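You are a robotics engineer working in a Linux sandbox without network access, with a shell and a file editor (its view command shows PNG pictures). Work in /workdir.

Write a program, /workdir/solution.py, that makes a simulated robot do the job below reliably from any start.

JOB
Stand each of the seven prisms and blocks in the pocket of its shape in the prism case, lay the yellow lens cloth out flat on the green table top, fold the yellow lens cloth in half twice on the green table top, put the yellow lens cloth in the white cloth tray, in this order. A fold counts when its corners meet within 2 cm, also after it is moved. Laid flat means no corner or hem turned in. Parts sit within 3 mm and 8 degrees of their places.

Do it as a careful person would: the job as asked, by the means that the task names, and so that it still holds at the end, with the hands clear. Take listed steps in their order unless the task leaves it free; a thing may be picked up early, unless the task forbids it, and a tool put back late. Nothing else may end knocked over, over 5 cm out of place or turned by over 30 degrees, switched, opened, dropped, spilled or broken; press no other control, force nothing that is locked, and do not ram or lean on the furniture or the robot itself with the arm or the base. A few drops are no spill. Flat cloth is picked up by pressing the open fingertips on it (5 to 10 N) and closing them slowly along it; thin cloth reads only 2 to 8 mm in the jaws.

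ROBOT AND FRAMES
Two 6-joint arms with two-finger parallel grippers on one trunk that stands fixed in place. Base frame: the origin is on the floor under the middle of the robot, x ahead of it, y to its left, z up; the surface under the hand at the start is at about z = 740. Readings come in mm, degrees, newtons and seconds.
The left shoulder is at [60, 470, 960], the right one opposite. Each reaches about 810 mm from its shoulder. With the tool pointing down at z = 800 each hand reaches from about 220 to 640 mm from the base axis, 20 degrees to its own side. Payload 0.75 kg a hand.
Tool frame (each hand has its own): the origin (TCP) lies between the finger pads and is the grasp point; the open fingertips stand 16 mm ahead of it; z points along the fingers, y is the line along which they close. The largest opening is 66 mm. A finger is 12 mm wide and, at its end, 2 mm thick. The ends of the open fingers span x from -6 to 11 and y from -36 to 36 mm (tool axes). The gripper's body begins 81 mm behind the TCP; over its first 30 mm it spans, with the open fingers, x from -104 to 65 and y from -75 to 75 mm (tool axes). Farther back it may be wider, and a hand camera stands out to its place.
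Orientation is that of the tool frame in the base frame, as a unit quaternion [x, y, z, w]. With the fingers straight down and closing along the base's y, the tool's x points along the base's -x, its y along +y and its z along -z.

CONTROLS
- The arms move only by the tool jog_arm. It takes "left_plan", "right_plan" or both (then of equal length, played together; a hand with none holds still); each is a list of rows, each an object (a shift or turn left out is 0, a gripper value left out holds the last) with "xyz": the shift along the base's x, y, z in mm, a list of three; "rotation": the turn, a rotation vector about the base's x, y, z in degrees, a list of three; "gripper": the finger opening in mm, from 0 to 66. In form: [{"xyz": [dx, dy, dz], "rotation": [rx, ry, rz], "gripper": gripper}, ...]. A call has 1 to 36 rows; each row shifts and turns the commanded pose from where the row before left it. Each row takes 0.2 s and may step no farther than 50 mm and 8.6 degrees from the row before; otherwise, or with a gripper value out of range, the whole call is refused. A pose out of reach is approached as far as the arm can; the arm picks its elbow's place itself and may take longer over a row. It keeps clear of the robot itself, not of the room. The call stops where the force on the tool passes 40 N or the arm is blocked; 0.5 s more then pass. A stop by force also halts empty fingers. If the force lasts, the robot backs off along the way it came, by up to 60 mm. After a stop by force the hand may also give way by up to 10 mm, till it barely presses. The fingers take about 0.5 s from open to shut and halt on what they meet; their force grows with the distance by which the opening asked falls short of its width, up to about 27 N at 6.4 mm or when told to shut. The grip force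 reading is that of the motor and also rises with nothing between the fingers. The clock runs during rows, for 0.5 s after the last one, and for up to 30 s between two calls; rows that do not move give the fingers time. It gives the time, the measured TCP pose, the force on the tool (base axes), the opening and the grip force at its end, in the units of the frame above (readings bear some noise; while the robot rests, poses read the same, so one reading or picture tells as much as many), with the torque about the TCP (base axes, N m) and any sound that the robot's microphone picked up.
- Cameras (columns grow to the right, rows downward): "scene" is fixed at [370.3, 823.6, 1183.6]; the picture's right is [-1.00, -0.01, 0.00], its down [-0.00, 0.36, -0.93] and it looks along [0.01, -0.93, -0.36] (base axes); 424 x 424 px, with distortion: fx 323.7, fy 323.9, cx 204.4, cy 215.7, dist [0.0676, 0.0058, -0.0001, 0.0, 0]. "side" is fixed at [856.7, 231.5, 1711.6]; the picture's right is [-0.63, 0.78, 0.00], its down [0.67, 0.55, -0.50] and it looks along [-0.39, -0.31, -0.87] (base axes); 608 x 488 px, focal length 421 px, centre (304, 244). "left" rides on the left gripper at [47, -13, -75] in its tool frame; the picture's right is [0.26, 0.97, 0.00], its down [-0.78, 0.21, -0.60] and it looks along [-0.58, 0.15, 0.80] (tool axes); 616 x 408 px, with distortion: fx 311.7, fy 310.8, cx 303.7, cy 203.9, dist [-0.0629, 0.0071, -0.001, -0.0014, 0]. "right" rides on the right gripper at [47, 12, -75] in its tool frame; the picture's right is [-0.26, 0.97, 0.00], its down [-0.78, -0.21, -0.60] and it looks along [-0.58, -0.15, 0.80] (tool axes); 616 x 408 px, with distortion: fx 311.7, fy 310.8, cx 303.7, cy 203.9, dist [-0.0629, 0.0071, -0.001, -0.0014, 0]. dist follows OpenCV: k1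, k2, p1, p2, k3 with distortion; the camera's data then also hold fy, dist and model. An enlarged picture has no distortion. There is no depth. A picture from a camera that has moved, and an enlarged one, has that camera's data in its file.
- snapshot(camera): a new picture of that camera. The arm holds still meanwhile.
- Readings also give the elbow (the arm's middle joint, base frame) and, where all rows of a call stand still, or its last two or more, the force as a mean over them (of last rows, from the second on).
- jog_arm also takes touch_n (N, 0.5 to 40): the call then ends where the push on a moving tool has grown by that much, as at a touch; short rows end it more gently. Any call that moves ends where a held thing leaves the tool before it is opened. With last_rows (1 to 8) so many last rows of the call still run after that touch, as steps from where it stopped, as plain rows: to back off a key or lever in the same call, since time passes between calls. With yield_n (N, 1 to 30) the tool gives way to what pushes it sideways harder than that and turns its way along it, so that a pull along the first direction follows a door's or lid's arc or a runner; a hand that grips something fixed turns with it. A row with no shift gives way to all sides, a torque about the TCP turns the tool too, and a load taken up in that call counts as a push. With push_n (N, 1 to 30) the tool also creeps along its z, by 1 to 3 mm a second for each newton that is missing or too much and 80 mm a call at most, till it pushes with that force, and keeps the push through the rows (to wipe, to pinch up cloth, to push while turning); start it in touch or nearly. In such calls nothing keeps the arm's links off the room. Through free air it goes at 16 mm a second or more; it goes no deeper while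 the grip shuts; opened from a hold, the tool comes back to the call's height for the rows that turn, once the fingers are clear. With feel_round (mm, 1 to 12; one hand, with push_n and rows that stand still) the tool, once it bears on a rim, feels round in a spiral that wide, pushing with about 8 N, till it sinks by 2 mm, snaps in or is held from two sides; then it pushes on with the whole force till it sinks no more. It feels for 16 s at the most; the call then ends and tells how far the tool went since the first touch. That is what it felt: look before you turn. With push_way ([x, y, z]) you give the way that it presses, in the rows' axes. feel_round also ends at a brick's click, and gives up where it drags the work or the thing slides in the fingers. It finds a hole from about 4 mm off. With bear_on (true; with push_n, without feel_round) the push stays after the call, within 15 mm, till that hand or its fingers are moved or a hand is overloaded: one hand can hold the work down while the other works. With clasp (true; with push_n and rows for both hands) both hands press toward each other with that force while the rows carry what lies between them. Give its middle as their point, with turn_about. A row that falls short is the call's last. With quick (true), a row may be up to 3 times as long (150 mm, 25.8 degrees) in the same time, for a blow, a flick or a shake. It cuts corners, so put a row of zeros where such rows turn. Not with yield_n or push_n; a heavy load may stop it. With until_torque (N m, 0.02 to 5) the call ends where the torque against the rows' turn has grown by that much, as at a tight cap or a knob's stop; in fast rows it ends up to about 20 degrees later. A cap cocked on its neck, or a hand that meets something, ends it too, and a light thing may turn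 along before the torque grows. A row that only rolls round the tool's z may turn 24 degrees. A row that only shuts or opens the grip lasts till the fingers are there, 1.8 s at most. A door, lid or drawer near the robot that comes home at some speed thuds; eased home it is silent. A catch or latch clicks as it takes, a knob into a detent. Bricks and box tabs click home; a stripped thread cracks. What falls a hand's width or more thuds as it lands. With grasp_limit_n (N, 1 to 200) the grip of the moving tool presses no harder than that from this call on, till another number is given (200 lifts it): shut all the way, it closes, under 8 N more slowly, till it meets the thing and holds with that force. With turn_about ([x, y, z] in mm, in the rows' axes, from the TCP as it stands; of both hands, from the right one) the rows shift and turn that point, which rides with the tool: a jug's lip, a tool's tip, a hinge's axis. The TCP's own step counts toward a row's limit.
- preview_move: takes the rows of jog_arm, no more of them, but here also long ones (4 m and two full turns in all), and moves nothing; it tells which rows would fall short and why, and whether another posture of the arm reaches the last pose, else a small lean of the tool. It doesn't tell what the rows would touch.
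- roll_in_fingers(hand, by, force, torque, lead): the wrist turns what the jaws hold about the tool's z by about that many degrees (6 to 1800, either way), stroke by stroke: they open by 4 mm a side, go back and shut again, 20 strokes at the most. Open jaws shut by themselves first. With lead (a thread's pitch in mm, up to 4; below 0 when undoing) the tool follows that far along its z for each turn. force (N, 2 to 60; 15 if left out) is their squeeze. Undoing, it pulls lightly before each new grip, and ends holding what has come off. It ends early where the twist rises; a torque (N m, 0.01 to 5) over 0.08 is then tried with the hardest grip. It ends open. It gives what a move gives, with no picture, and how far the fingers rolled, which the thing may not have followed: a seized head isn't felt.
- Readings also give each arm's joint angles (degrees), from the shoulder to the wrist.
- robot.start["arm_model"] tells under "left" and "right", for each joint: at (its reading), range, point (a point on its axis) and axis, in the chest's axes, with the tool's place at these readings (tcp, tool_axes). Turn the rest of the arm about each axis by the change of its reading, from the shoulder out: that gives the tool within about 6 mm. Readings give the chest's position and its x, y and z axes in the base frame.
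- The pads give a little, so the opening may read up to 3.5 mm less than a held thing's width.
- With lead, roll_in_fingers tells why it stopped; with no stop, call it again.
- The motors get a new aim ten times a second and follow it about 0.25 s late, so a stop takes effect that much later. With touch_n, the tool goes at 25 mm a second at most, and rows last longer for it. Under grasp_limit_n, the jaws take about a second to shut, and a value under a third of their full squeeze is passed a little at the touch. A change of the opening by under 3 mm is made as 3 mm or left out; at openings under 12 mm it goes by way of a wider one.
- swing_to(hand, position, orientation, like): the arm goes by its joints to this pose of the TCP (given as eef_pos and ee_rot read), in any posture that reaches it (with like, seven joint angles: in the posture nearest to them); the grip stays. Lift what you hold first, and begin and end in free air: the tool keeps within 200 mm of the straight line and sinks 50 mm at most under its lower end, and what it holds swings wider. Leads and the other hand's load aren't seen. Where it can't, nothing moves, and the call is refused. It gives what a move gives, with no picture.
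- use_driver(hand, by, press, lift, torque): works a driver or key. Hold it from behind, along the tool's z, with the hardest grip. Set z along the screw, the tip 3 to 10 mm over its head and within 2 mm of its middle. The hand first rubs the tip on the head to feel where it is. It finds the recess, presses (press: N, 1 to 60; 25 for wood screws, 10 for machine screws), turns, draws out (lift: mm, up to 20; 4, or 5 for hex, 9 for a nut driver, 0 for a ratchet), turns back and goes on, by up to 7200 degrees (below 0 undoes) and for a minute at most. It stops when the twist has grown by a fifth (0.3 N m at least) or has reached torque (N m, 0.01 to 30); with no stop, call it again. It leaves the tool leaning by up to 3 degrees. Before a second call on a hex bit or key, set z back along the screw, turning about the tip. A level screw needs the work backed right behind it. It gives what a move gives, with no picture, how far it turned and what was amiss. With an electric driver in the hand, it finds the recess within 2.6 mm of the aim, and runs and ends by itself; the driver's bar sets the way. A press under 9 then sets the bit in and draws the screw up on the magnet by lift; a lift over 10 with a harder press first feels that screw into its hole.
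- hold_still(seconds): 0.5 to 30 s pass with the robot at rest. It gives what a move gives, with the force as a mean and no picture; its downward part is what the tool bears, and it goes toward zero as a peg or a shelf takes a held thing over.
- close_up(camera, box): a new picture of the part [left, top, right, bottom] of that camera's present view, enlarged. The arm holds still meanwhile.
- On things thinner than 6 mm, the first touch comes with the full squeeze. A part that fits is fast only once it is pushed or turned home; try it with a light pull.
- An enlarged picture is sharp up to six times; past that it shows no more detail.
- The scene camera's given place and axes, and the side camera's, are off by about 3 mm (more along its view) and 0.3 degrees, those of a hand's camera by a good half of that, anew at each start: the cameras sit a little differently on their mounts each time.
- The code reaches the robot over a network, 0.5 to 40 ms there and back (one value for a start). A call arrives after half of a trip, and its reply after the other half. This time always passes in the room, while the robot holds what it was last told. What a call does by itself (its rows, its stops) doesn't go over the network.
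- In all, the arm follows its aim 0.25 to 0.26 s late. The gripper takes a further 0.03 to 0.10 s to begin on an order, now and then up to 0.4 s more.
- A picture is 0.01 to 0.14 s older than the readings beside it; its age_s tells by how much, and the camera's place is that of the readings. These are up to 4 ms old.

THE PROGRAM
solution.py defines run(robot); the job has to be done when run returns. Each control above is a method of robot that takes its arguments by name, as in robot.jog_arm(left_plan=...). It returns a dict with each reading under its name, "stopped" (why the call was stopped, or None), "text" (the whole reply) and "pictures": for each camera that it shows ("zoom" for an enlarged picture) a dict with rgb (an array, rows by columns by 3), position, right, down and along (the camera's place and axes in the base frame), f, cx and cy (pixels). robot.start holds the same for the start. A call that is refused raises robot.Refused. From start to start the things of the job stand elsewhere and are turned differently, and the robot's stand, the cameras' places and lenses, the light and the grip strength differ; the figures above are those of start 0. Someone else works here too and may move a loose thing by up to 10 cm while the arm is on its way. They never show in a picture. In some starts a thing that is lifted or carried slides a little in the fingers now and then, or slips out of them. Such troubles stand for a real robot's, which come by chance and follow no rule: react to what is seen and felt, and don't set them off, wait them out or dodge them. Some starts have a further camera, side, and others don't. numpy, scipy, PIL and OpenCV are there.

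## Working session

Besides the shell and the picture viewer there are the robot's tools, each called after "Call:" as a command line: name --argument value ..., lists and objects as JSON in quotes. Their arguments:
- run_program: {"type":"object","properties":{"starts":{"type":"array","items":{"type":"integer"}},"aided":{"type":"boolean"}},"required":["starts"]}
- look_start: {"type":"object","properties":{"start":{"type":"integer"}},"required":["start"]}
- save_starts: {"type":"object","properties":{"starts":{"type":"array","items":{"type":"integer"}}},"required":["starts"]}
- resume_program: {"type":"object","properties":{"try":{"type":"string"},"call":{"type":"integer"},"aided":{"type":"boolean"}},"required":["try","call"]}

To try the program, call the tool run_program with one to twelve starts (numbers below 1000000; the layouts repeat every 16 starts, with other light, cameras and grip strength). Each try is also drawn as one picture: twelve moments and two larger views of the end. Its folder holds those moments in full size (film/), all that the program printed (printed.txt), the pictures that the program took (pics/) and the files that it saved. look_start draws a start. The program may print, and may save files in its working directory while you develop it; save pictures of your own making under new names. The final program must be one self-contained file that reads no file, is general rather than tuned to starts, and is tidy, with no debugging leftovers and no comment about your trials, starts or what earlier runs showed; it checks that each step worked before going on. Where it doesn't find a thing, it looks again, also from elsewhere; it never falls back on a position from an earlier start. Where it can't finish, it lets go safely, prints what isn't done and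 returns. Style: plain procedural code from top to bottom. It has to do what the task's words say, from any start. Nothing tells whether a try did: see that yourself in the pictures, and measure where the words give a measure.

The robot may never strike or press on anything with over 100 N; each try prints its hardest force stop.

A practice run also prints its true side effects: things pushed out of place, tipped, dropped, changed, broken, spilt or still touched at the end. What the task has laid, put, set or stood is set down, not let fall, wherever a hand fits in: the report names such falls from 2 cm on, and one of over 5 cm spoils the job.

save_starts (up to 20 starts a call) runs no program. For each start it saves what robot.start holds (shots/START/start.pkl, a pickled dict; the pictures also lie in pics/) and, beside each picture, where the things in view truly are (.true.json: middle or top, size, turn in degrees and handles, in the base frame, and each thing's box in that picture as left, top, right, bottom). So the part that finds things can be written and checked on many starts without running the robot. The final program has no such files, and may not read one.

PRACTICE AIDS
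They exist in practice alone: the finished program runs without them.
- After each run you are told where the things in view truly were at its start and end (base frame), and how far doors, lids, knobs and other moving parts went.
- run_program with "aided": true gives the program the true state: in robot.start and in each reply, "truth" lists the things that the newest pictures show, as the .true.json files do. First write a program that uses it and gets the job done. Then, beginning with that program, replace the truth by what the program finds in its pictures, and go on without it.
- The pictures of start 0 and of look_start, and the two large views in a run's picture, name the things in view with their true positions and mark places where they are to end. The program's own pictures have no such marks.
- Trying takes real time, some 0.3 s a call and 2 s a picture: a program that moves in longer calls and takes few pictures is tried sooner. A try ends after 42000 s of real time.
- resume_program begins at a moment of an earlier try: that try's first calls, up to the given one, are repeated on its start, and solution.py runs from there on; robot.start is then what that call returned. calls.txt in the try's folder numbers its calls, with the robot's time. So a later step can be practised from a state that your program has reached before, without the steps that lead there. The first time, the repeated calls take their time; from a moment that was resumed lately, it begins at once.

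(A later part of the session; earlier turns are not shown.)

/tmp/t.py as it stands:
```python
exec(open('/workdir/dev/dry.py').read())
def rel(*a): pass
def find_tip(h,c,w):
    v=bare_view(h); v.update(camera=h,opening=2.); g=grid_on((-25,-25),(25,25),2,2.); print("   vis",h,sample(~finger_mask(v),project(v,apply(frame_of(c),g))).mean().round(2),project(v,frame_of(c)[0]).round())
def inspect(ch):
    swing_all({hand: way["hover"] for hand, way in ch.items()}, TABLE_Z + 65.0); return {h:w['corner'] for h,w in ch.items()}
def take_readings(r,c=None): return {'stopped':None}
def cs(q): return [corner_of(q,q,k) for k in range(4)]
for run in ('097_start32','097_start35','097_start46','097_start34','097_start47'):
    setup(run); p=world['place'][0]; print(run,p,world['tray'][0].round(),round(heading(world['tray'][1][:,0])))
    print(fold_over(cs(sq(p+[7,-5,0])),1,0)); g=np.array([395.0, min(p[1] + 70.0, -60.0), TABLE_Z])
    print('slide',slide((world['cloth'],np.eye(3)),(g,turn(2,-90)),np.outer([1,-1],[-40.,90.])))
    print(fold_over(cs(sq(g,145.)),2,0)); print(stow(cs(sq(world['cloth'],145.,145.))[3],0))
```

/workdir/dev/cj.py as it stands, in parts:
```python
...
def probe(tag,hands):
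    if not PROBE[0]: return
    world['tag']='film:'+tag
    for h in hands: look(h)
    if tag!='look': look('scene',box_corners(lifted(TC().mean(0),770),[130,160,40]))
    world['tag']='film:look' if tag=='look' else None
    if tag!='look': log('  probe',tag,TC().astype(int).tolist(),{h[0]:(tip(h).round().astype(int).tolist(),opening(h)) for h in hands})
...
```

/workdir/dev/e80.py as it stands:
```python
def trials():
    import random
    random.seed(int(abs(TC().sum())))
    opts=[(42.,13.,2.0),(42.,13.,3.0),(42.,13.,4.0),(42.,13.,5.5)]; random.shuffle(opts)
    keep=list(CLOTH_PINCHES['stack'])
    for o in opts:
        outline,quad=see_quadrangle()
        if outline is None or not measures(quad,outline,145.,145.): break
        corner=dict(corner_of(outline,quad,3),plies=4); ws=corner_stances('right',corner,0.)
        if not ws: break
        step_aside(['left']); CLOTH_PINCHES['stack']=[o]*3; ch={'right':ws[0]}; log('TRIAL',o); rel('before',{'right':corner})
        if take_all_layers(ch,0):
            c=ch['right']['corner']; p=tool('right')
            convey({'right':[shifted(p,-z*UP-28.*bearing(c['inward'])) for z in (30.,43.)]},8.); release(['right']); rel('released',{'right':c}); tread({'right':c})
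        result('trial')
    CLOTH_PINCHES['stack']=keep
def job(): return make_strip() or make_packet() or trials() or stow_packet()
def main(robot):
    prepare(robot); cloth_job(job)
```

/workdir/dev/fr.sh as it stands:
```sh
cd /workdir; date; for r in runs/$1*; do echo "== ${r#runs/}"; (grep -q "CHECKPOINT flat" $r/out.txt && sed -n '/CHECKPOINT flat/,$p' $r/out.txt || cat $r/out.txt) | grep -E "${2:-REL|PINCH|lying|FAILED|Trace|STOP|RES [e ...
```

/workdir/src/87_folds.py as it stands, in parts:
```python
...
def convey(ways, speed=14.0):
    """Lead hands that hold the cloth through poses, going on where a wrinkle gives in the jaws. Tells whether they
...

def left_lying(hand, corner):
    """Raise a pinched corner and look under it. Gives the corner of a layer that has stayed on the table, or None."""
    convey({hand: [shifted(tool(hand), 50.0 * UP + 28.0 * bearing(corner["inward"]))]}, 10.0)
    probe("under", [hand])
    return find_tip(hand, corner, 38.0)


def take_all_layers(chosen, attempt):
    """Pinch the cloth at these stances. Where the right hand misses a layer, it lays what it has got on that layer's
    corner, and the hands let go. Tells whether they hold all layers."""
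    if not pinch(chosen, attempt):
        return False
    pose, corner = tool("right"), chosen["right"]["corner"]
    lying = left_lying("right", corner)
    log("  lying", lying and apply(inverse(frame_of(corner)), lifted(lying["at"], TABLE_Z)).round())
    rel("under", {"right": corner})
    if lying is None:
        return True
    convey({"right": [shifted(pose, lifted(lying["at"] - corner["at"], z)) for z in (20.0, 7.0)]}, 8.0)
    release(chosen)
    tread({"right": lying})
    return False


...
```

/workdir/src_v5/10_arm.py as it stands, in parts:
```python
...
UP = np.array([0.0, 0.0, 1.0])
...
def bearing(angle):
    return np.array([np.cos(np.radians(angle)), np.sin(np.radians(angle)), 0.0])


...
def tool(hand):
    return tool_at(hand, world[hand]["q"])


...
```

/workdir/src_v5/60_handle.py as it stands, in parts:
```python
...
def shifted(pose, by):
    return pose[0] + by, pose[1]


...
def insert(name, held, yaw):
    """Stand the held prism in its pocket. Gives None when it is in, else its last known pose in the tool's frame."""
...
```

```bash
cd /workdir && python3 - <<'E'
import sys; sys.path.insert(0,'dev'); from ed import F
f=F('src/87_folds.py')
f.set('left_lying','''def left_lying(hand, way):
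    """Raise a pinched corner and look under it. Gives the corner of a layer that has stayed on the table, or None."""
    aside = 28.0 * bearing(way["corner"]["inward"]) - (4.0 + 0.7 * way["lean"]) * bearing(way["yaw"])
    convey({hand: [shifted(tool(hand), 48.0 * UP + aside)]}, 10.0)
    probe("under", [hand])
    return find_tip(hand, way["corner"], 38.0)
''')
f.rep('left_lying("right", corner)','left_lying("right", chosen["right"])')
s=open('dev/e80.py').read()
s=s.replace("-z*UP-28.*bearing(c['inward']))","-z*UP-28.*bearing(c['inward'])+(4+.7*ws[0]['lean'])*bearing(ws[0]['yaw']))").replace('43.','41.')
open('dev/e80.py','w').write(s)
E
python3 /tmp/t.py 2>&1 | grep -E "vis right" | cut -c1-160 | paste - - - -; dev/mk.sh dev/cj.py dev/e80.py
```

```text
   vis right 0.89 [ 68. 106.]	   vis right 0.99 [468.  75.]	   vis right 0.94 [ 75. 124.]	   vis right 1.0 [152. 164.]
   vis right 1.0 [ 94. 117.]	   vis right 0.96 [472.  66.]	   vis right 0.93 [ 75. 115.]	   vis right 1.0 [153. 156.]
   vis right 1.0 [ 98. 122.]	   vis right 0.99 [454.  51.]	   vis right 0.69 [34. 97.]	   vis right 1.0 [155. 159.]
   vis right 1.0 [ 94. 127.]	   vis right 0.98 [462.  52.]	   vis right 0.64 [ 27. 100.]	   vis right 1.0 [141. 146.]
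   vis right 0.94 [480.  65.]	   vis right 0.91 [ 71. 116.]	   vis right 1.0 [152. 158.]	
```

Call:
run_program --starts '[32,33,34,35,36,37,38,39,40,41,46,47]' --aided true

```text
start 32: the program ran to its end; ended at 799 s after 460 calls; force stops 0; side effects: none; picture: runs/103_start32/film.png
truly, at the start (base frame, mm): prism case middle [592.0, 110.0, 749.0], turned -123.0 degrees; triangular prism middle [319.0, 67.0, 759.0], turned 80.0 degrees; half round block middle [307.0, 275.0, 761.0], turned -98.0 degrees; right angle prism middle [370.0, 285.0, 761.0], turned -80.0 degrees; oblong block middle [303.0, 195.0, 761.0], turned -10.0 degrees; round rod lens middle [398.0, 50.0, 753.0], turned 7.0 degrees; splitter cube middle [365.0, 228.0, 761.0], turned -70.0 degrees; trapezoid prism middle [421.0, 179.0, 755.0], turned -93.0 degrees; yellow lens cloth middle [595.0, -417.0, 765.0], its own corners [[605.0, -320.0, 741.0], [604.0, -425.0, 740.0], [601.0, -554.0, 741.0], [546.0, -415.0, 761.0]], 20% lying open; green table top top [635.0, 150.0, 740.0], turned -90.0 degrees; white cloth tray inside top [376.0, -453.0, 743.0], turned -86.0 degrees; black pad middle [335.0, 200.0, 743.0], turned -90.0 degrees; white cloth tray middle [376.0, -453.0, 752.0], turned -86.0 degrees
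truly, at the end (base frame, mm): prism case middle [592.0, 110.0, 749.0], turned -123.0 degrees; triangular prism middle [319.0, 67.0, 759.0], turned 80.0 degrees; half round block middle [307.0, 275.0, 761.0], turned -98.0 degrees; right angle prism middle [370.0, 285.0, 761.0], turned -80.0 degrees; oblong block middle [303.0, 195.0, 761.0], turned -10.0 degrees; round rod lens middle [398.0, 50.0, 753.0], turned 7.0 degrees; splitter cube middle [365.0, 228.0, 761.0], turned -70.0 degrees; trapezoid prism middle [421.0, 179.0, 755.0], turned -93.0 degrees; yellow lens cloth middle [376.0, -450.0, 750.0], its own corners [[430.0, -527.0, 763.0], [452.0, -517.0, 754.0], [440.0, -513.0, 755.0], [421.0, -407.0, 746.0]], 27% lying open; green table top top [635.0, 150.0, 740.0], turned -90.0 degrees; white cloth tray inside top [379.0, -449.0, 743.0], turned -87.0 degrees; black pad middle [335.0, 200.0, 743.0], turned -90.0 degrees; white cloth tray middle [379.0, -449.0, 752.0], turned -87.0 degrees; blue t-shirt middle [587.0, 722.0, 784.0], its own corners (two of the hem, then the upper outer ends) [[493.0, 714.0, 743.0], [598.0, 741.0, 742.0], [507.0, 593.0, 752.0], [518.0, 782.0, 741.0]], the middle of its top edge [698.0, 690.0, 745.0], 12% lying open
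None

start 33: the program ran to its end; ended at 881 s after 502 calls; force stops 0; side effects: none; picture: runs/103_start33/film.png
truly, at the start (base frame, mm): prism case middle [589.0, 359.0, 749.0], turned -54.0 degrees; triangular prism middle [312.0, 317.0, 761.0], turned -65.0 degrees; half round block middle [307.0, 475.0, 761.0], turned -98.0 degrees; right angle prism middle [387.0, 527.0, 761.0], turned 12.0 degrees; oblong block middle [303.0, 395.0, 761.0], turned -10.0 degrees; round rod lens middle [398.0, 250.0, 755.0], turned 97.0 degrees; splitter cube middle [365.0, 428.0, 761.0], turned -70.0 degrees; trapezoid prism middle [383.0, 337.0, 761.0], turned 130.0 degrees; yellow lens cloth middle [562.0, -253.0, 755.0], its own corners [[566.0, -176.0, 741.0], [595.0, -231.0, 742.0], [619.0, -382.0, 741.0], [512.0, -257.0, 745.0]], 23% lying open; green table top top [635.0, 350.0, 740.0], turned -90.0 degrees; white cloth tray inside top [383.0, -244.0, 743.0], turned -106.0 degrees; white cloth tray middle [383.0, -244.0, 752.0], turned -106.0 degrees; black pad middle [335.0, 400.0, 743.0], turned -90.0 degrees
truly, at the end (base frame, mm): prism case middle [589.0, 359.0, 749.0], turned -54.0 degrees; triangular prism middle [312.0, 317.0, 761.0], turned -65.0 degrees; half round block middle [307.0, 475.0, 761.0], turned -98.0 degrees; right angle prism middle [387.0, 527.0, 761.0], turned 12.0 degrees; oblong block middle [303.0, 395.0, 761.0], turned -10.0 degrees; round rod lens middle [398.0, 250.0, 755.0], turned 97.0 degrees; splitter cube middle [365.0, 428.0, 761.0], turned -70.0 degrees; trapezoid prism middle [383.0, 337.0, 761.0], turned 130.0 degrees; yellow lens cloth middle [394.0, -255.0, 748.0], its own corners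 [[431.0, -335.0, 745.0], [420.0, -335.0, 758.0], [437.0, -325.0, 764.0], [435.0, -314.0, 748.0]], 26% lying open; green table top top [635.0, 350.0, 740.0], turned -90.0 degrees; white cloth tray inside top [400.0, -242.0, 743.0], turned -107.0 degrees; black pad middle [335.0, 400.0, 743.0], turned -90.0 degrees; white cloth tray middle [400.0, -242.0, 752.0], turned -107.0 degrees
None

start 34: the program ran to its end; ended at 546 s after 279 calls; force stops 0; side effects: optics tray was pushed out of place; picture: runs/103_start34/film.png
truly, at the start (base frame, mm): prism case middle [595.0, 148.0, 749.0], turned 59.0 degrees; triangular prism middle [310.0, 96.0, 761.0], turned 166.0 degrees; half round block middle [312.0, 303.0, 761.0], turned 87.0 degrees; right angle prism middle [392.0, 304.0, 761.0], turned 145.0 degrees; oblong block middle [308.0, 196.0, 761.0], turned -10.0 degrees; round rod lens middle [400.0, 104.0, 761.0], turned -106.0 degrees; splitter cube middle [359.0, 234.0, 761.0], turned 96.0 degrees; trapezoid prism middle [388.0, 161.0, 761.0], turned 113.0 degrees; yellow lens cloth middle [555.0, -416.0, 763.0], its own corners [[520.0, -325.0, 741.0], [560.0, -422.0, 740.0], [642.0, -512.0, 741.0], [488.0, -449.0, 762.0]], 21% lying open; green table top top [635.0, 150.0, 740.0], turned -90.0 degrees; white cloth tray inside top [369.0, -392.0, 743.0], turned -79.0 degrees; white cloth tray middle [369.0, -392.0, 752.0], turned -79.0 degrees; black pad middle [340.0, 201.0, 743.0], turned -90.0 degrees
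truly, at the end (base frame, mm): prism case middle [595.0, 148.0, 749.0], turned 59.0 degrees; triangular prism middle [310.0, 96.0, 761.0], turned 166.0 degrees; half round block middle [312.0, 303.0, 761.0], turned 87.0 degrees; right angle prism middle [392.0, 304.0, 761.0], turned 145.0 degrees; oblong block middle [308.0, 196.0, 761.0], turned -10.0 degrees; round rod lens middle [400.0, 104.0, 761.0], turned -106.0 degrees; splitter cube middle [359.0, 234.0, 761.0], turned 96.0 degrees; trapezoid prism middle [388.0, 161.0, 761.0], turned 113.0 degrees; yellow lens cloth middle [457.0, -92.0, 746.0], its own corners [[373.0, -110.0, 742.0], [635.0, -141.0, 751.0], [435.0, -100.0, 741.0], [275.0, -19.0, 741.0]], 63% lying open; green table top top [635.0, 150.0, 740.0], turned -90.0 degrees; white cloth tray inside top [384.0, -576.0, 743.0], turned -79.0 degrees; black pad middle [340.0, 201.0, 743.0], turned -90.0 degrees; blue t-shirt middle [587.0, 723.0, 784.0], its own corners (two of the hem, then the upper outer ends) [[493.0, 714.0, 743.0], [597.0, 741.0, 742.0], [506.0, 594.0, 752.0], [518.0, 782.0, 741.0]], the middle of its top edge [697.0, 690.0, 745.0], 12% lying open
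the first fold

start 35: the program ran to its end; ended at 675 s after 387 calls; force stops 0; side effects: optics tray was pushed out of place; picture: runs/103_start35/film.png
truly, at the start (base frame, mm): prism case middle [593.0, 361.0, 749.0], turned 171.0 degrees; triangular prism middle [308.0, 332.0, 761.0], turned -164.0 degrees; half round block middle [307.0, 475.0, 761.0], turned -98.0 degrees; right angle prism middle [384.0, 513.0, 761.0], turned -52.0 degrees; oblong block middle [303.0, 395.0, 761.0], turned -10.0 degrees; round rod lens middle [385.0, 339.0, 761.0], turned 2.0 degrees; splitter cube middle [365.0, 428.0, 761.0], turned -70.0 degrees; trapezoid prism middle [410.0, 398.0, 757.0], turned -96.0 degrees; yellow lens cloth middle [576.0, -271.0, 758.0], its own corners [[520.0, -188.0, 741.0], [578.0, -225.0, 741.0], [642.0, -384.0, 741.0], [526.0, -318.0, 741.0]], 24% lying open; green table top top [635.0, 350.0, 740.0], turned -90.0 degrees; white cloth tray inside top [384.0, -163.0, 743.0], turned -104.0 degrees; white cloth tray middle [384.0, -163.0, 752.0], turned -104.0 degrees; black pad middle [335.0, 400.0, 743.0], turned -90.0 degrees
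truly, at the end (base frame, mm): prism case middle [593.0, 361.0, 749.0], turned 171.0 degrees; triangular prism middle [308.0, 332.0, 761.0], turned -164.0 degrees; half round block middle [307.0, 475.0, 761.0], turned -98.0 degrees; right angle prism middle [384.0, 513.0, 761.0], turned -52.0 degrees; oblong block middle [303.0, 395.0, 761.0], turned -10.0 degrees; round rod lens middle [385.0, 339.0, 761.0], turned 2.0 degrees; splitter cube middle [365.0, 428.0, 761.0], turned -70.0 degrees; trapezoid prism middle [410.0, 398.0, 757.0], turned -96.0 degrees; yellow lens cloth middle [497.0, -47.0, 743.0], its own corners [[563.0, -99.0, 748.0], [549.0, -139.0, 744.0], [558.0, -125.0, 742.0], [564.0, -114.0, 741.0]], 28% lying open; green table top top [635.0, 350.0, 740.0], turned -90.0 degrees; white cloth tray inside top [363.0, -424.0, 743.0], turned -104.0 degrees
the second fold

start 36: the program ran to its end; ended at 1188 s after 651 calls; force stops 0; side effects: optics tray was pushed out of place; picture: runs/103_start36/film.png
truly, at the start (base frame, mm): prism case middle [584.0, 200.0, 749.0], turned -50.0 degrees; triangular prism middle [313.0, 132.0, 761.0], turned -165.0 degrees; half round block middle [294.0, 276.0, 761.0], turned -88.0 degrees; right angle prism middle [357.0, 328.0, 761.0], turned -38.0 degrees; oblong block middle [303.0, 211.0, 761.0], turned -8.0 degrees; round rod lens middle [381.0, 122.0, 761.0], turned -80.0 degrees; splitter cube middle [359.0, 240.0, 761.0], turned -60.0 degrees; trapezoid prism middle [370.0, 178.0, 761.0], turned -92.0 degrees; yellow lens cloth middle [596.0, -466.0, 757.0], its own corners [[605.0, -364.0, 743.0], [602.0, -464.0, 741.0], [629.0, -601.0, 741.0], [539.0, -517.0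, 753.0]], 22% lying open; green table top top [635.0, 150.0, 740.0], turned -90.0 degrees; white cloth tray inside top [385.0, -420.0, 743.0], turned -83.0 degrees; black pad middle [334.0, 207.0, 743.0], turned -80.0 degrees; white cloth tray middle [385.0, -420.0, 752.0], turned -83.0 degrees
truly, at the end (base frame, mm): prism case middle [584.0, 200.0, 749.0], turned -50.0 degrees; triangular prism middle [310.0, 136.0, 761.0], turned -166.0 degrees; half round block middle [293.0, 281.0, 761.0], turned -90.0 degrees; right angle prism middle [357.0, 332.0, 761.0], turned -39.0 degrees; oblong block middle [301.0, 216.0, 761.0], turned -9.0 degrees; round rod lens middle [377.0, 125.0, 761.0], turned -82.0 degrees; splitter cube middle [358.0, 243.0, 761.0], turned -62.0 degrees; trapezoid prism middle [367.0, 182.0, 761.0], turned -94.0 degrees; yellow lens cloth middle [439.0, -68.0, 745.0], its own corners [[471.0, -153.0, 753.0], [457.0, -148.0, 748.0], [458.0, -157.0, 741.0], [424.0, -157.0, 741.0]], 28% lying open; green table top top [635.0, 150.0, 740.0], turned -90.0 degrees; white cloth tray inside top [392.0, -534.0, 743.0], turned -84.0 degrees; black pad middle [332.0, 211.0, 743.0], turned -82.0 degrees
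the second fold

start 37: the program ran to its end; ended at 831 s after 469 calls; force stops 0; side effects: none; picture: runs/103_start37/film.png
truly, at the start (base frame, mm): prism case middle [575.0, 342.0, 749.0], turned 96.0 degrees; triangular prism middle [302.0, 299.0, 761.0], turned -60.0 degrees; half round block middle [307.0, 475.0, 761.0], turned -98.0 degrees; right angle prism middle [348.0, 543.0, 758.0], turned 105.0 degrees; oblong block middle [300.0, 366.0, 761.0], turned -161.0 degrees; round rod lens middle [375.0, 251.0, 753.0], turned -180.0 degrees; splitter cube middle [413.0, 430.0, 758.0], turned -81.0 degrees; trapezoid prism middle [366.0, 344.0, 761.0], turned -5.0 degrees; yellow lens cloth middle [595.0, -212.0, 760.0], its own corners [[570.0, -127.0, 741.0], [598.0, -208.0, 740.0], [661.0, -331.0, 741.0], [571.0, -242.0, 765.0]], 19% lying open; green table top top [635.0, 350.0, 740.0], turned -90.0 degrees; white cloth tray inside top [394.0, -195.0, 743.0], turned -98.0 degrees; black pad middle [335.0, 400.0, 743.0], turned -90.0 degrees; white cloth tray middle [394.0, -195.0, 752.0], turned -98.0 degrees
truly, at the end (base frame, mm): prism case middle [575.0, 342.0, 749.0], turned 96.0 degrees; triangular prism middle [302.0, 299.0, 761.0], turned -60.0 degrees; half round block middle [307.0, 475.0, 761.0], turned -98.0 degrees; right angle prism middle [348.0, 543.0, 758.0], turned 105.0 degrees; oblong block middle [300.0, 366.0, 761.0], turned -161.0 degrees; round rod lens middle [375.0, 251.0, 753.0], turned -180.0 degrees; splitter cube middle [413.0, 430.0, 758.0], turned -81.0 degrees; trapezoid prism middle [366.0, 344.0, 761.0], turned -5.0 degrees; yellow lens cloth middle [415.0, -202.0, 748.0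], its own corners [[464.0, -267.0, 767.0], [480.0, -256.0, 757.0], [464.0, -258.0, 768.0], [454.0, -274.0, 760.0]], 26% lying open; green table top top [635.0, 350.0, 740.0], turned -90.0 degrees; white cloth tray inside top [410.0, -192.0, 743.0], turned -100.0 degrees; white cloth tray middle [410.0, -192.0, 752.0], turned -100.0 degrees
None

start 38: the program ran to its end; ended at 537 s after 297 calls; force stops 0; side effects: optics tray was pushed out of place; picture: runs/103_start38/film.png
truly, at the start (base frame, mm): prism case middle [563.0, 422.0, 749.0], turned 102.0 degrees; triangular prism middle [301.0, 303.0, 761.0], turned -25.0 degrees; half round block middle [306.0, 475.0, 761.0], turned -98.0 degrees; right angle prism middle [384.0, 506.0, 761.0], turned -7.0 degrees; oblong block middle [303.0, 395.0, 761.0], turned -10.0 degrees; round rod lens middle [394.0, 251.0, 755.0], turned 120.0 degrees; splitter cube middle [365.0, 428.0, 761.0], turned -70.0 degrees; trapezoid prism middle [387.0, 361.0, 761.0], turned -44.0 degrees; yellow lens cloth middle [612.0, -292.0, 757.0], its own corners [[560.0, -193.0, 741.0], [637.0, -259.0, 741.0], [694.0, -429.0, 741.0], [574.0, -267.0, 763.0]], 22% lying open; green table top top [635.0, 350.0, 740.0], turned -90.0 degrees; white cloth tray inside top [380.0, -208.0, 743.0], turned -76.0 degrees; white cloth tray middle [380.0, -208.0, 752.0], turned -76.0 degrees; black pad middle [335.0, 400.0, 743.0], turned -90.0 degrees
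truly, at the end (base frame, mm): prism case middle [563.0, 422.0, 749.0], turned 102.0 degrees; triangular prism middle [301.0, 303.0, 761.0], turned -25.0 degrees; half round block middle [306.0, 475.0, 761.0], turned -98.0 degrees; right angle prism middle [384.0, 506.0, 761.0], turned -7.0 degrees; oblong block middle [303.0, 395.0, 761.0], turned -10.0 degrees; round rod lens middle [394.0, 251.0, 755.0], turned 120.0 degrees; splitter cube middle [365.0, 428.0, 761.0], turned -70.0 degrees; trapezoid prism middle [387.0, 361.0, 761.0], turned -44.0 degrees; yellow lens cloth middle [422.0, -10.0, 742.0], its own corners [[286.0, 135.0, 753.0], [289.0, -145.0, 748.0], [565.0, -153.0, 746.0], [524.0, 91.0, 746.0]], 95% lying open; green table top top [635.0, 350.0, 740.0], turned -90.0 degrees; white cloth tray inside top [401.0, -424.0, 743.0], turned -76.0 degrees; black pad middle [335.0, 400.0, 743.0], turned -90.0 degrees; white cloth tray middle [401.0, -424.0, 752.0], turned -76.0 degrees
laying the cloth flat

start 39: the program ran to its end; ended at 945 s after 512 calls; force stops 0; side effects: optics tray was pushed out of place; picture: runs/103_start39/film.png
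truly, at the start (base frame, mm): prism case middle [563.0, 272.0, 749.0], turned 98.0 degrees; triangular prism middle [318.0, 314.0, 761.0], turned -59.0 degrees; half round block middle [296.0, 469.0, 761.0], turned -92.0 degrees; right angle prism middle [358.0, 486.0, 761.0], turned -74.0 degrees; oblong block middle [300.0, 374.0, 761.0], turned -44.0 degrees; round rod lens middle [384.0, 281.0, 761.0], turned 101.0 degrees; splitter cube middle [359.0, 429.0, 761.0], turned -64.0 degrees; trapezoid prism middle [365.0, 367.0, 761.0], turned -96.0 degrees; yellow lens cloth middle [584.0, -218.0, 763.0], its own corners [[542.0, -127.0, 741.0], [592.0, -215.0, 740.0], [653.0, -335.0, 741.0], [535.0, -246.0, 741.0]], 20% lying open; green table top top [635.0, 350.0, 740.0], turned -90.0 degrees; white cloth tray inside top [376.0, -202.0, 743.0], turned -100.0 degrees; black pad middle [332.0, 398.0, 743.0], turned -84.0 degrees; white cloth tray middle [376.0, -202.0, 752.0], turned -100.0 degrees
truly, at the end (base frame, mm): prism case middle [563.0, 272.0, 749.0], turned 98.0 degrees; triangular prism middle [318.0, 314.0, 761.0], turned -59.0 degrees; half round block middle [296.0, 469.0, 761.0], turned -92.0 degrees; right angle prism middle [358.0, 486.0, 761.0], turned -74.0 degrees; oblong block middle [300.0, 374.0, 761.0], turned -44.0 degrees; round rod lens middle [384.0, 281.0, 761.0], turned 101.0 degrees; splitter cube middle [359.0, 429.0, 761.0], turned -64.0 degrees; trapezoid prism middle [365.0, 367.0, 761.0], turned -96.0 degrees; yellow lens cloth middle [472.0, -56.0, 743.0], its own corners [[510.0, -142.0, 742.0], [520.0, -127.0, 741.0], [512.0, -139.0, 743.0], [488.0, -158.0, 741.0]], 29% lying open; green table top top [635.0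, 350.0, 740.0], turned -90.0 degrees; white cloth tray inside top [358.0, -502.0, 743.0], turned -99.0 degrees; black pad middle [332.0, 398.0, 743.0], turned -84.0 degrees; white cloth tray middle [358.0, -502.0, 752.0], turned -99.0 degrees
putting the cloth in the tray

start 40: the program ran to its end; ended at 685 s after 393 calls; force stops 0; side effects: none; picture: runs/103_start40/film.png
truly, at the start (base frame, mm): prism case middle [551.0, 357.0, 749.0], turned 96.0 degrees; triangular prism middle [317.0, 320.0, 761.0], turned -65.0 degrees; half round block middle [310.0, 477.0, 761.0], turned -98.0 degrees; right angle prism middle [403.0, 532.0, 760.0], turned 130.0 degrees; oblong block middle [307.0, 398.0, 761.0], turned -10.0 degrees; round rod lens middle [372.0, 311.0, 761.0], turned -90.0 degrees; splitter cube middle [373.0, 450.0, 761.0], turned 51.0 degrees; trapezoid prism middle [385.0, 394.0, 761.0], turned -141.0 degrees; yellow lens cloth middle [597.0, -279.0, 757.0], its own corners [[603.0, -200.0, 741.0], [621.0, -272.0, 741.0], [589.0, -413.0, 742.0], [564.0, -297.0, 766.0]], 19% lying open; green table top top [635.0, 350.0, 740.0], turned -90.0 degrees; white cloth tray inside top [393.0, -221.0, 743.0], turned -102.0 degrees; black pad middle [339.0, 403.0, 743.0], turned -90.0 degrees; white cloth tray middle [393.0, -221.0, 752.0], turned -102.0 degrees
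truly, at the end (base frame, mm): prism case middle [551.0, 357.0, 749.0], turned 96.0 degrees; triangular prism middle [317.0, 320.0, 761.0], turned -65.0 degrees; half round block middle [310.0, 477.0, 761.0], turned -98.0 degrees; right angle prism middle [403.0, 532.0, 760.0], turned 130.0 degrees; oblong block middle [307.0, 398.0, 761.0], turned -10.0 degrees; round rod lens middle [372.0, 311.0, 761.0], turned -90.0 degrees; splitter cube middle [373.0, 450.0, 761.0], turned 51.0 degrees; trapezoid prism middle [385.0, 394.0, 761.0], turned -141.0 degrees; yellow lens cloth middle [406.0, -239.0, 749.0], its own corners [[465.0, -300.0, 765.0], [433.0, -315.0, 766.0], [445.0, -291.0, 755.0], [454.0, -298.0, 765.0]], 27% lying open; green table top top [635.0, 350.0, 740.0], turned -90.0 degrees; white cloth tray inside top [408.0, -219.0, 743.0], turned -104.0 degrees; white cloth tray middle [408.0, -219.0, 752.0], turned -104.0 degrees
None

start 41: the program ran to its end; ended at 1695 s after 917 calls; force stops 0; side effects: none; picture: runs/103_start41/film.png
truly, at the start (base frame, mm): prism case middle [569.0, 392.0, 749.0], turned -59.0 degrees; triangular prism middle [315.0, 281.0, 761.0], turned 114.0 degrees; half round block middle [309.0, 476.0, 761.0], turned -99.0 degrees; right angle prism middle [373.0, 485.0, 761.0], turned -81.0 degrees; oblong block middle [304.0, 396.0, 761.0], turned -11.0 degrees; round rod lens middle [386.0, 278.0, 761.0], turned 14.0 degrees; splitter cube middle [367.0, 428.0, 761.0], turned -71.0 degrees; trapezoid prism middle [366.0, 366.0, 761.0], turned -103.0 degrees; yellow lens cloth middle [656.0, -263.0, 757.0], its own corners [[602.0, -205.0, 741.0], [672.0, -231.0, 741.0], [726.0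, -388.0, 741.0], [670.0, -214.0, 746.0]], 20% lying open; green table top top [635.0, 350.0, 740.0], turned -90.0 degrees; white cloth tray inside top [387.0, -147.0, 743.0], turned -72.0 degrees; white cloth tray middle [387.0, -147.0, 752.0], turned -72.0 degrees; black pad middle [337.0, 400.0, 743.0], turned -91.0 degrees
truly, at the end (base frame, mm): prism case middle [569.0, 392.0, 749.0], turned -59.0 degrees; triangular prism middle [315.0, 281.0, 761.0], turned 114.0 degrees; half round block middle [309.0, 476.0, 761.0], turned -99.0 degrees; right angle prism middle [373.0, 485.0, 761.0], turned -81.0 degrees; oblong block middle [304.0, 396.0, 761.0], turned -11.0 degrees; round rod lens middle [386.0, 278.0, 761.0], turned 14.0 degrees; splitter cube middle [367.0, 428.0, 761.0], turned -71.0 degrees; trapezoid prism middle [366.0, 366.0, 761.0], turned -103.0 degrees; yellow lens cloth middle [357.0, -140.0, 753.0], its own corners [[453.0, -190.0, 745.0], [440.0, -143.0, 753.0], [431.0, -126.0, 753.0], [439.0, -175.0, 764.0]], 27% lying open; green table top top [635.0, 350.0, 740.0], turned -90.0 degrees; white cloth tray inside top [373.0, -147.0, 743.0], turned -68.0 degrees; white cloth tray middle [373.0, -147.0, 752.0], turned -68.0 degrees
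None

start 46: the program ran to its end; ended at 919 s after 508 calls; force stops 0; side effects: none; picture: runs/103_start46/film.png
truly, at the start (base frame, mm): prism case middle [533.0, 256.0, 749.0], turned -65.0 degrees; triangular prism middle [250.0, 103.0, 749.0], turned 161.0 degrees; half round block middle [281.0, 357.0, 761.0], turned -74.0 degrees; right angle prism middle [346.0, 351.0, 761.0], turned -27.0 degrees; oblong block middle [253.0, 245.0, 761.0], turned -10.0 degrees; round rod lens middle [319.0, 104.0, 755.0], turned -153.0 degrees; splitter cube middle [361.0, 260.0, 758.0], turned -177.0 degrees; trapezoid prism middle [332.0, 203.0, 761.0], turned 172.0 degrees; yellow lens cloth middle [538.0, -396.0, 760.0], its own corners [[531.0, -311.0, 741.0], [566.0, -400.0, 744.0], [564.0, -526.0, 741.0], [509.0, -399.0, 760.0]], 19% lying open; green table top top [585.0, 200.0, 740.0], turned -90.0 degrees; white cloth tray inside top [339.0, -387.0, 743.0], turned -101.0 degrees; black pad middle [285.0, 250.0, 743.0], turned -90.0 degrees; white cloth tray middle [339.0, -387.0, 752.0], turned -101.0 degrees
truly, at the end (base frame, mm): prism case middle [533.0, 256.0, 749.0], turned -65.0 degrees; triangular prism middle [250.0, 103.0, 749.0], turned 161.0 degrees; half round block middle [281.0, 357.0, 761.0], turned -74.0 degrees; right angle prism middle [346.0, 351.0, 761.0], turned -27.0 degrees; oblong block middle [253.0, 245.0, 761.0], turned -10.0 degrees; round rod lens middle [319.0, 104.0, 755.0], turned -153.0 degrees; splitter cube middle [361.0, 260.0, 758.0], turned -177.0 degrees; trapezoid prism middle [332.0, 203.0, 761.0], turned 172.0 degrees; yellow lens cloth middle [352.0, -392.0, 749.0], its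 own corners [[396.0, -444.0, 749.0], [381.0, -466.0, 756.0], [405.0, -470.0, 759.0], [411.0, -459.0, 766.0]], 27% lying open; green table top top [585.0, 200.0, 740.0], turned -90.0 degrees; white cloth tray inside top [357.0, -385.0, 743.0], turned -101.0 degrees; black pad middle [285.0, 250.0, 743.0], turned -90.0 degrees; white cloth tray middle [357.0, -385.0, 752.0], turned -101.0 degrees; blue t-shirt middle [537.0, 772.0, 784.0], its own corners (two of the hem, then the upper outer ends) [[443.0, 764.0, 743.0], [548.0, 791.0, 742.0], [457.0, 643.0, 752.0], [468.0, 832.0, 741.0]], the middle of its top edge [648.0, 740.0, 745.0], 12% lying open
None

start 47: the program ran to its end; ended at 760 s after 424 calls; force stops 1, the hardest at 56 N; side effects: none; picture: runs/103_start47/film.png
truly, at the start (base frame, mm): prism case middle [567.0, 135.0, 749.0], turned 54.0 degrees; triangular prism middle [310.0, 92.0, 761.0], turned -5.0 degrees; half round block middle [298.0, 269.0, 761.0], turned -97.0 degrees; right angle prism middle [362.0, 280.0, 761.0], turned -79.0 degrees; oblong block middle [292.0, 347.0, 751.0], turned -97.0 degrees; round rod lens middle [388.0, 43.0, 753.0], turned 1.0 degrees; splitter cube middle [412.0, 233.0, 752.0], turned 103.0 degrees; trapezoid prism middle [358.0, 161.0, 761.0], turned -101.0 degrees; yellow lens cloth middle [588.0, -404.0, 755.0], its own corners [[531.0, -339.0, 741.0], [600.0, -397.0, 741.0], [668.0, -513.0, 741.0], [558.0, -409.0, 772.0]], 20% lying open; green table top top [635.0, 150.0, 740.0], turned -90.0 degrees; white cloth tray inside top [393.0, -432.0, 743.0], turned -97.0 degrees; black pad middle [328.0, 195.0, 743.0], turned -89.0 degrees; white cloth tray middle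 [393.0, -432.0, 752.0], turned -97.0 degrees
truly, at the end (base frame, mm): prism case middle [567.0, 135.0, 749.0], turned 54.0 degrees; triangular prism middle [310.0, 92.0, 761.0], turned -5.0 degrees; half round block middle [298.0, 269.0, 761.0], turned -97.0 degrees; right angle prism middle [362.0, 280.0, 761.0], turned -79.0 degrees; oblong block middle [292.0, 347.0, 751.0], turned -97.0 degrees; round rod lens middle [388.0, 43.0, 753.0], turned 1.0 degrees; splitter cube middle [412.0, 233.0, 752.0], turned 103.0 degrees; trapezoid prism middle [358.0, 161.0, 761.0], turned -101.0 degrees; yellow lens cloth middle [416.0, -441.0, 748.0], its own corners [[455.0, -515.0, 748.0], [448.0, -506.0, 753.0], [449.0, -513.0, 780.0], [451.0, -504.0, 754.0]], 26% lying open; green table top top [635.0, 150.0, 740.0], turned -90.0 degrees; white cloth tray inside top [404.0, -426.0, 743.0], turned -96.0 degrees; black pad middle [328.0, 195.0, 743.0], turned -89.0 degrees; blue t-shirt middle [587.0, 722.0, 784.0], its own corners (two of the hem, then the upper outer ends) [[493.0, 714.0, 743.0], [598.0, 741.0, 742.0], [507.0, 593.0, 752.0], [518.0, 782.0, 741.0]], the middle of its top edge [698.0, 690.0, 745.0], 12% lying open; white cloth tray middle [404.0, -426.0, 752.0], turned -96.0 degrees
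None
```

```bash
cd /workdir && dev/fr.sh 103 "REL trod|TRIAL|REL under|REL before|FAILED|Trace|STOP|RES [est]|verdict False" | tr '\n' '~' | sed -E 's/~[0-9]+ before \|r/ B/g; s/~[0-9]+ under \|r/ U/g; s/~[0-9]+ trial max/ =>/g; s/TRIAL \(42,13,/T(/g' | tr '~' '\n' | cut -c1-190
```

```text
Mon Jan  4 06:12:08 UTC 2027
== 103_start32
240 trod |l 1:-24 +14 z6 2:-11 +14 z3 |r 0:-5 +4 z7 3:+42 +33 z11 U
303 trod |l 3:+29 +5 z1 |r 0:-5 -4 z9 1:-18 -18 z6 2:-8 -17 z2
310 T(3) B 0:+11 +18 z9 1:-1 +4 z6 2:+9 +5 z2 U => 110
337 T(2) B 0:+15 +17 z11 1:+0 +4 z8 2:+9 +4 z2 U => 112
365 T(5.5) B 0:+18 +15 z7 1:-3 +3 z5 2:+10 +5 z4 U => 114
392 T(4) B 0:+7 +19 z7 1:+4 +3 z9 2:+8 +2 z4 U => 114 U
451 stowed max 121
451 FAILED None
460 end max 122
== 103_start33
272 trod |l 0:-5 -3 z0 3:+0 -5 z9 |r 1:+1 -8 z0 2:+1 -9 z6 U
325 trod |l |r 0:-9 -12 z0 1:+5 -5 z14 2:-2 -9 z7 3:-1 -14 z8
332 T(4) B 0:+8 -2 z0 1:+21 +5 z14 2:+15 +1 z7 3:+16 -3 z8 U 0:+19 -1 z11 => 21
358 T(3) B 0:+12 +1 z1 1:+22 +9 z17 2:+18 +1 z5 3:+19 -8 z6 U => 18
384 T(2) B 0:+15 -1 z0 1:+19 +7 z11 2:+18 -2 z3 3:+20 -9 z4 U 0:+9 +3 z0 3:+31 -9 z10 => 22
409 T(5.5) B 0:+17 -2 z0 1:+23 +10 z12 2:+21 +0 z6 3:+24 -12 z9 U 0:+35 +2 z0 => 24 U 0:+22 +12 z1 U
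493 stowed max 28
493 FAILED None
502 end max 28
== 103_start34
272 STOPPED jog_arm stopped in row 15 (left hand): the held thing left the tool; the commanded pose is now the measured one
272 FAILED the first fold
279 end max 380
== 103_start35
241 trod |l 2:-6 +9 z3 3:-5 +0 z7 |r 0:-7 -3 z5 1:-17 -7 z2 U
294 trod |l |r 0:-8 -15 z5 1:-10 +9 z12 2:-12 +14 z4 3:-9 +3 z0
301 T(2) B 0:+19 -21 z5 1:+11 +2 z12 2:+8 +6 z4 3:+13 -4 z0 U => 32
328 T(3) B 0:+29 -24 z8 1:+14 +2 z15 2:+10 +2 z2 3:+14 -12 z1 U => 38
354 verdict False true 38
355 T(5.5) B 0:+33 -27 z8 1:+9 +2 z7 2:+19 -3 z3 3:+21 -18 z0 U 0:+39 -22 z10 2:+32 +2 z4 3:+31 -9 z5 => 43
382 verdict False true 43
387 verdict False true 43
387 FAILED the second fold
387 end max 43
== 103_start36
366 trod |l 1:-6 -3 z16 2:-18 +7 z2 |r 0:-2 +3 z6 3:-8 -2 z9 U
420 trod |l |r 0:-15 -24 z6 1:-13 -28 z6 2:-21 -21 z0 3:-12 -13 z2
427 T(3) B 0:+13 -9 z6 1:+15 -13 z6 2:+7 -7 z0 3:+15 +2 z2 U => 24
453 T(2) B 0:+19 +0 z9 1:+22 -6 z9 2:+4 -5 z0 3:+21 +13 z1 U 1:+27 +2 z8 2:+11 +8 z0 => 21
479 T(4) B 0:+20 -12 z10 1:+21 -9 z8 2:+8 -6 z0 3:+16 +6 z1 U 1:+30 +1 z8 2:+15 +6 z0 => 27
505 T(5.5) B 0:+21 -17 z9 1:+24 -13 z7 2:+14 -9 z0 3:+29 +7 z1 U 0:+32 -5 z9 1:+34 -1 z7 2:+29 +2 z0 => 34 U 0:+14 -13 z10 1:+18 -7 z8 2:+7 -5 z0 U 1:+32 -2 z13 2:+13 +5 z0 U 0:+11 -25 z14 1
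615 verdict False true 37 U 0:+20 -9 z14 1:+26 +2 z10 2:+16 +3 z0 3:+39 +35 z38
651 verdict False true 49
651 FAILED the second fold
651 end max 49
== 103_start37
189 trod |l 0:-8 +10 z2 3:-11 +7 z0 |r 1:-9 -13 z9 2:-21 -18 z2 U
250 trod |l |r 0:-33 -36 z1 1:-14 -25 z16 2:-12 -21 z5 3:-35 -37 z0
257 T(3) B 0:-3 -3 z1 1:+17 +7 z16 2:+19 +11 z5 3:-6 -3 z0 U 0:+57 +11 z35 3:+10 +17 z0 => 24
285 T(5.5) B 0:+2 -5 z1 1:+14 +2 z9 2:+13 +10 z8 3:-2 -6 z0 U 3:+20 -2 z0 => 22
313 T(2) B 0:+9 -12 z8 1:+21 -3 z9 2:+14 +8 z11 3:+7 -9 z0 U 3:+1 -3 z0 => 27
339 T(4) B 0:+4 -10 z0 1:+21 -3 z9 2:+16 +11 z11 3:+5 -4 z0 U 0:+57 +13 z39 3:+58 +19 z34 => 37
367 verdict False true 37 U 3:+7 -1 z0 U 0:-3 -15 z9 3:-3 -9 z8 U
459 stowed max 31
459 FAILED None
469 end max 32
== 103_start38
297 FAILED laying the cloth flat
297 end max 401
== 103_start39
209 trod |l 0:-16 +11 z0 1:-4 +4 z1 |r 2:+0 -2 z3 3:-4 -1 z4 U
261 trod |l |r 0:-20 -23 z0 1:-6 -30 z1 2:-13 -19 z2 3:-3 -13 z7
268 T(4) B 0:+3 +0 z0 1:+17 -8 z1 2:+10 +3 z2 3:+21 +8 z7 U 0:+26 +17 z12 1:+33 +7 z2 => 27
296 T(2) B 0:+14 -8 z2 1:+27 -18 z1 2:+19 -8 z2 3:+11 +4 z3 U => 31
322 verdict False true 31
323 T(3) B 0:+15 -10 z2 1:+32 -18 z1 2:+20 -9 z2 3:+14 +8 z5 U 0:+25 +17 z4 1:+34 +1 z4 => 29
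349 T(5.5) B 0:+12 -7 z0 1:+28 -18 z1 2:+20 -13 z1 3:+11 +6 z0 U 0:+27 +2 z0 1:+39 -11 z1 2:+32 -5 z3 => 32
376 verdict False true 32 U 0:+9 +5 z7 1:+18 -9 z1 2:+13 -1 z6 U 0:+16 +10 z3 1:+27 -4 z0 2:+20 +4 z2
437 verdict False true 30 U 0:+21 -1 z3 1:+32 -15 z1 2:+23 -5 z3
462 verdict False true 38 U 0:+18 -2 z3 1:+29 -17 z1 2:+19 -5 z3
488 verdict False true 35 U 0:+8 -13 z3 1:+18 -27 z1 2:+9 -17 z3
512 FAILED putting the cloth in the tray
512 end max 45
== 103_start40
184 trod |l 2:-4 -10 z3 3:+4 -13 z9 |r 0:-1 +1 z7 1:-2 -3 z0 U
237 trod |l |r 0:-17 -25 z6 1:-4 -13 z14 2:-16 -11 z4 3:-12 -13 z6
244 T(4) B 0:+9 -9 z6 1:+20 +5 z14 2:+8 +5 z4 3:+12 +4 z6 U => 15
270 T(3) B 0:+12 -7 z5 1:+14 +6 z12 2:+9 +4 z0 3:+15 +6 z5 U 2:+9 +11 z0 => 21
298 T(2) B 0:+15 -10 z3 1:+21 +8 z12 2:+14 +7 z0 3:+16 +2 z4 U 2:+10 +8 z0 => 21
325 T(5.5) B 0:+16 -9 z5 1:+19 +12 z7 2:+16 +5 z0 3:+21 -1 z4 U 2:+33 +5 z0 3:+38 +0 z5 => 29 U
383 stowed max 37
383 verdict False true 37
383 FAILED None
393 end max 35
== 103_start41
704 trod |l 0:-16 +14 z3 1:+2 -2 z8 |r 2:-1 -5 z2 3:-5 -4 z0 U
757 trod |l |r 0:-1 +11 z1 1:+12 -12 z7 2:+13 -18 z5 3:+33 -17 z12
764 T(3) B 0:-5 +0 z1 1:+16 -17 z7 2:+18 -22 z5 3:+37 -14 z12 U => 30
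799 T(2) B 0:+3 +7 z0 1:+16 -12 z6 2:+16 -19 z5 3:+11 -5 z15 U 1:+55 -3 z39 2:+50 -10 z42 => 32
825 T(5.5) B 0:+3 +4 z1 1:+19 -16 z4 2:+19 -23 z4 3:+9 -8 z11 U => 34
850 T(4) B 0:+3 +7 z0 1:+22 -16 z3 2:+18 -24 z4 3:+9 -8 z10 U => 38 U 0:+30 +41 z36 1:+49 +14 z42 2:+47 +9 z46 3:+42 +26 z47
907 stowed max 63
907 FAILED None
917 end max 68
== 103_start46
300 trod |l 2:-17 +12 z3 3:+1 +17 z11 |r 0:+1 -1 z6 1:-2 +5 z6 U
353 trod |l |r 0:-4 -9 z2 1:-4 -8 z10 2:-18 -12 z1 3:-14 -7 z6
360 T(3) B 0:+14 +1 z2 1:+14 +3 z10 2:-1 +0 z1 3:+3 +5 z6 U => 19
388 T(5.5) B 0:+16 -2 z7 1:+14 +4 z16 2:+6 -6 z2 3:+14 +5 z9 U => 21
415 T(4) B 0:+16 +0 z3 1:+15 +4 z13 2:+6 -2 z1 3:+25 +9 z3 U 2:+19 +9 z6 3:+33 +20 z11 => 23
441 T(2) B 0:+30 -16 z4 1:+18 +3 z7 2:+16 -16 z0 3:+19 -10 z8 U 2:+3 +8 z2 => 26 U
499 stowed max 32
499 FAILED None
508 end max 32
== 103_start47
206 trod |l 0:-25 +19 z1 1:-28 +17 z0 |r 2:-19 -16 z0 3:-4 -25 z13
239 STOPPED jog_arm stopped in row 8 (right hand): the force on the tool passed its limit at 56 N (the readings are from after the stop); the commande U
268 trod |l |r 0:-20 -16 z0 1:-16 -11 z0 2:-9 -7 z10 3:-10 -3 z1
275 T(5.5) B 0:+1 +4 z0 1:+7 +8 z0 2:+14 +11 z10 3:+14 +16 z1 U 0:+18 +5 z1 1:+20 +10 z0 => 28
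303 T(4) B 0:+13 -8 z2 1:+15 -2 z0 2:+20 +16 z15 3:+18 +15 z0 U => 25
330 T(3) B 0:+17 -11 z4 1:+14 -4 z0 2:+13 +13 z14 3:+14 +10 z0 U 0:+1 -10 z4 1:+2 -2 z1 => 17
357 T(2) B 0:+3 +2 z3 1:+4 +9 z0 2:+8 +2 z15 3:+16 -2 z2 U => 16 U
415 stowed max 33
415 FAILED None
424 end max 33
```

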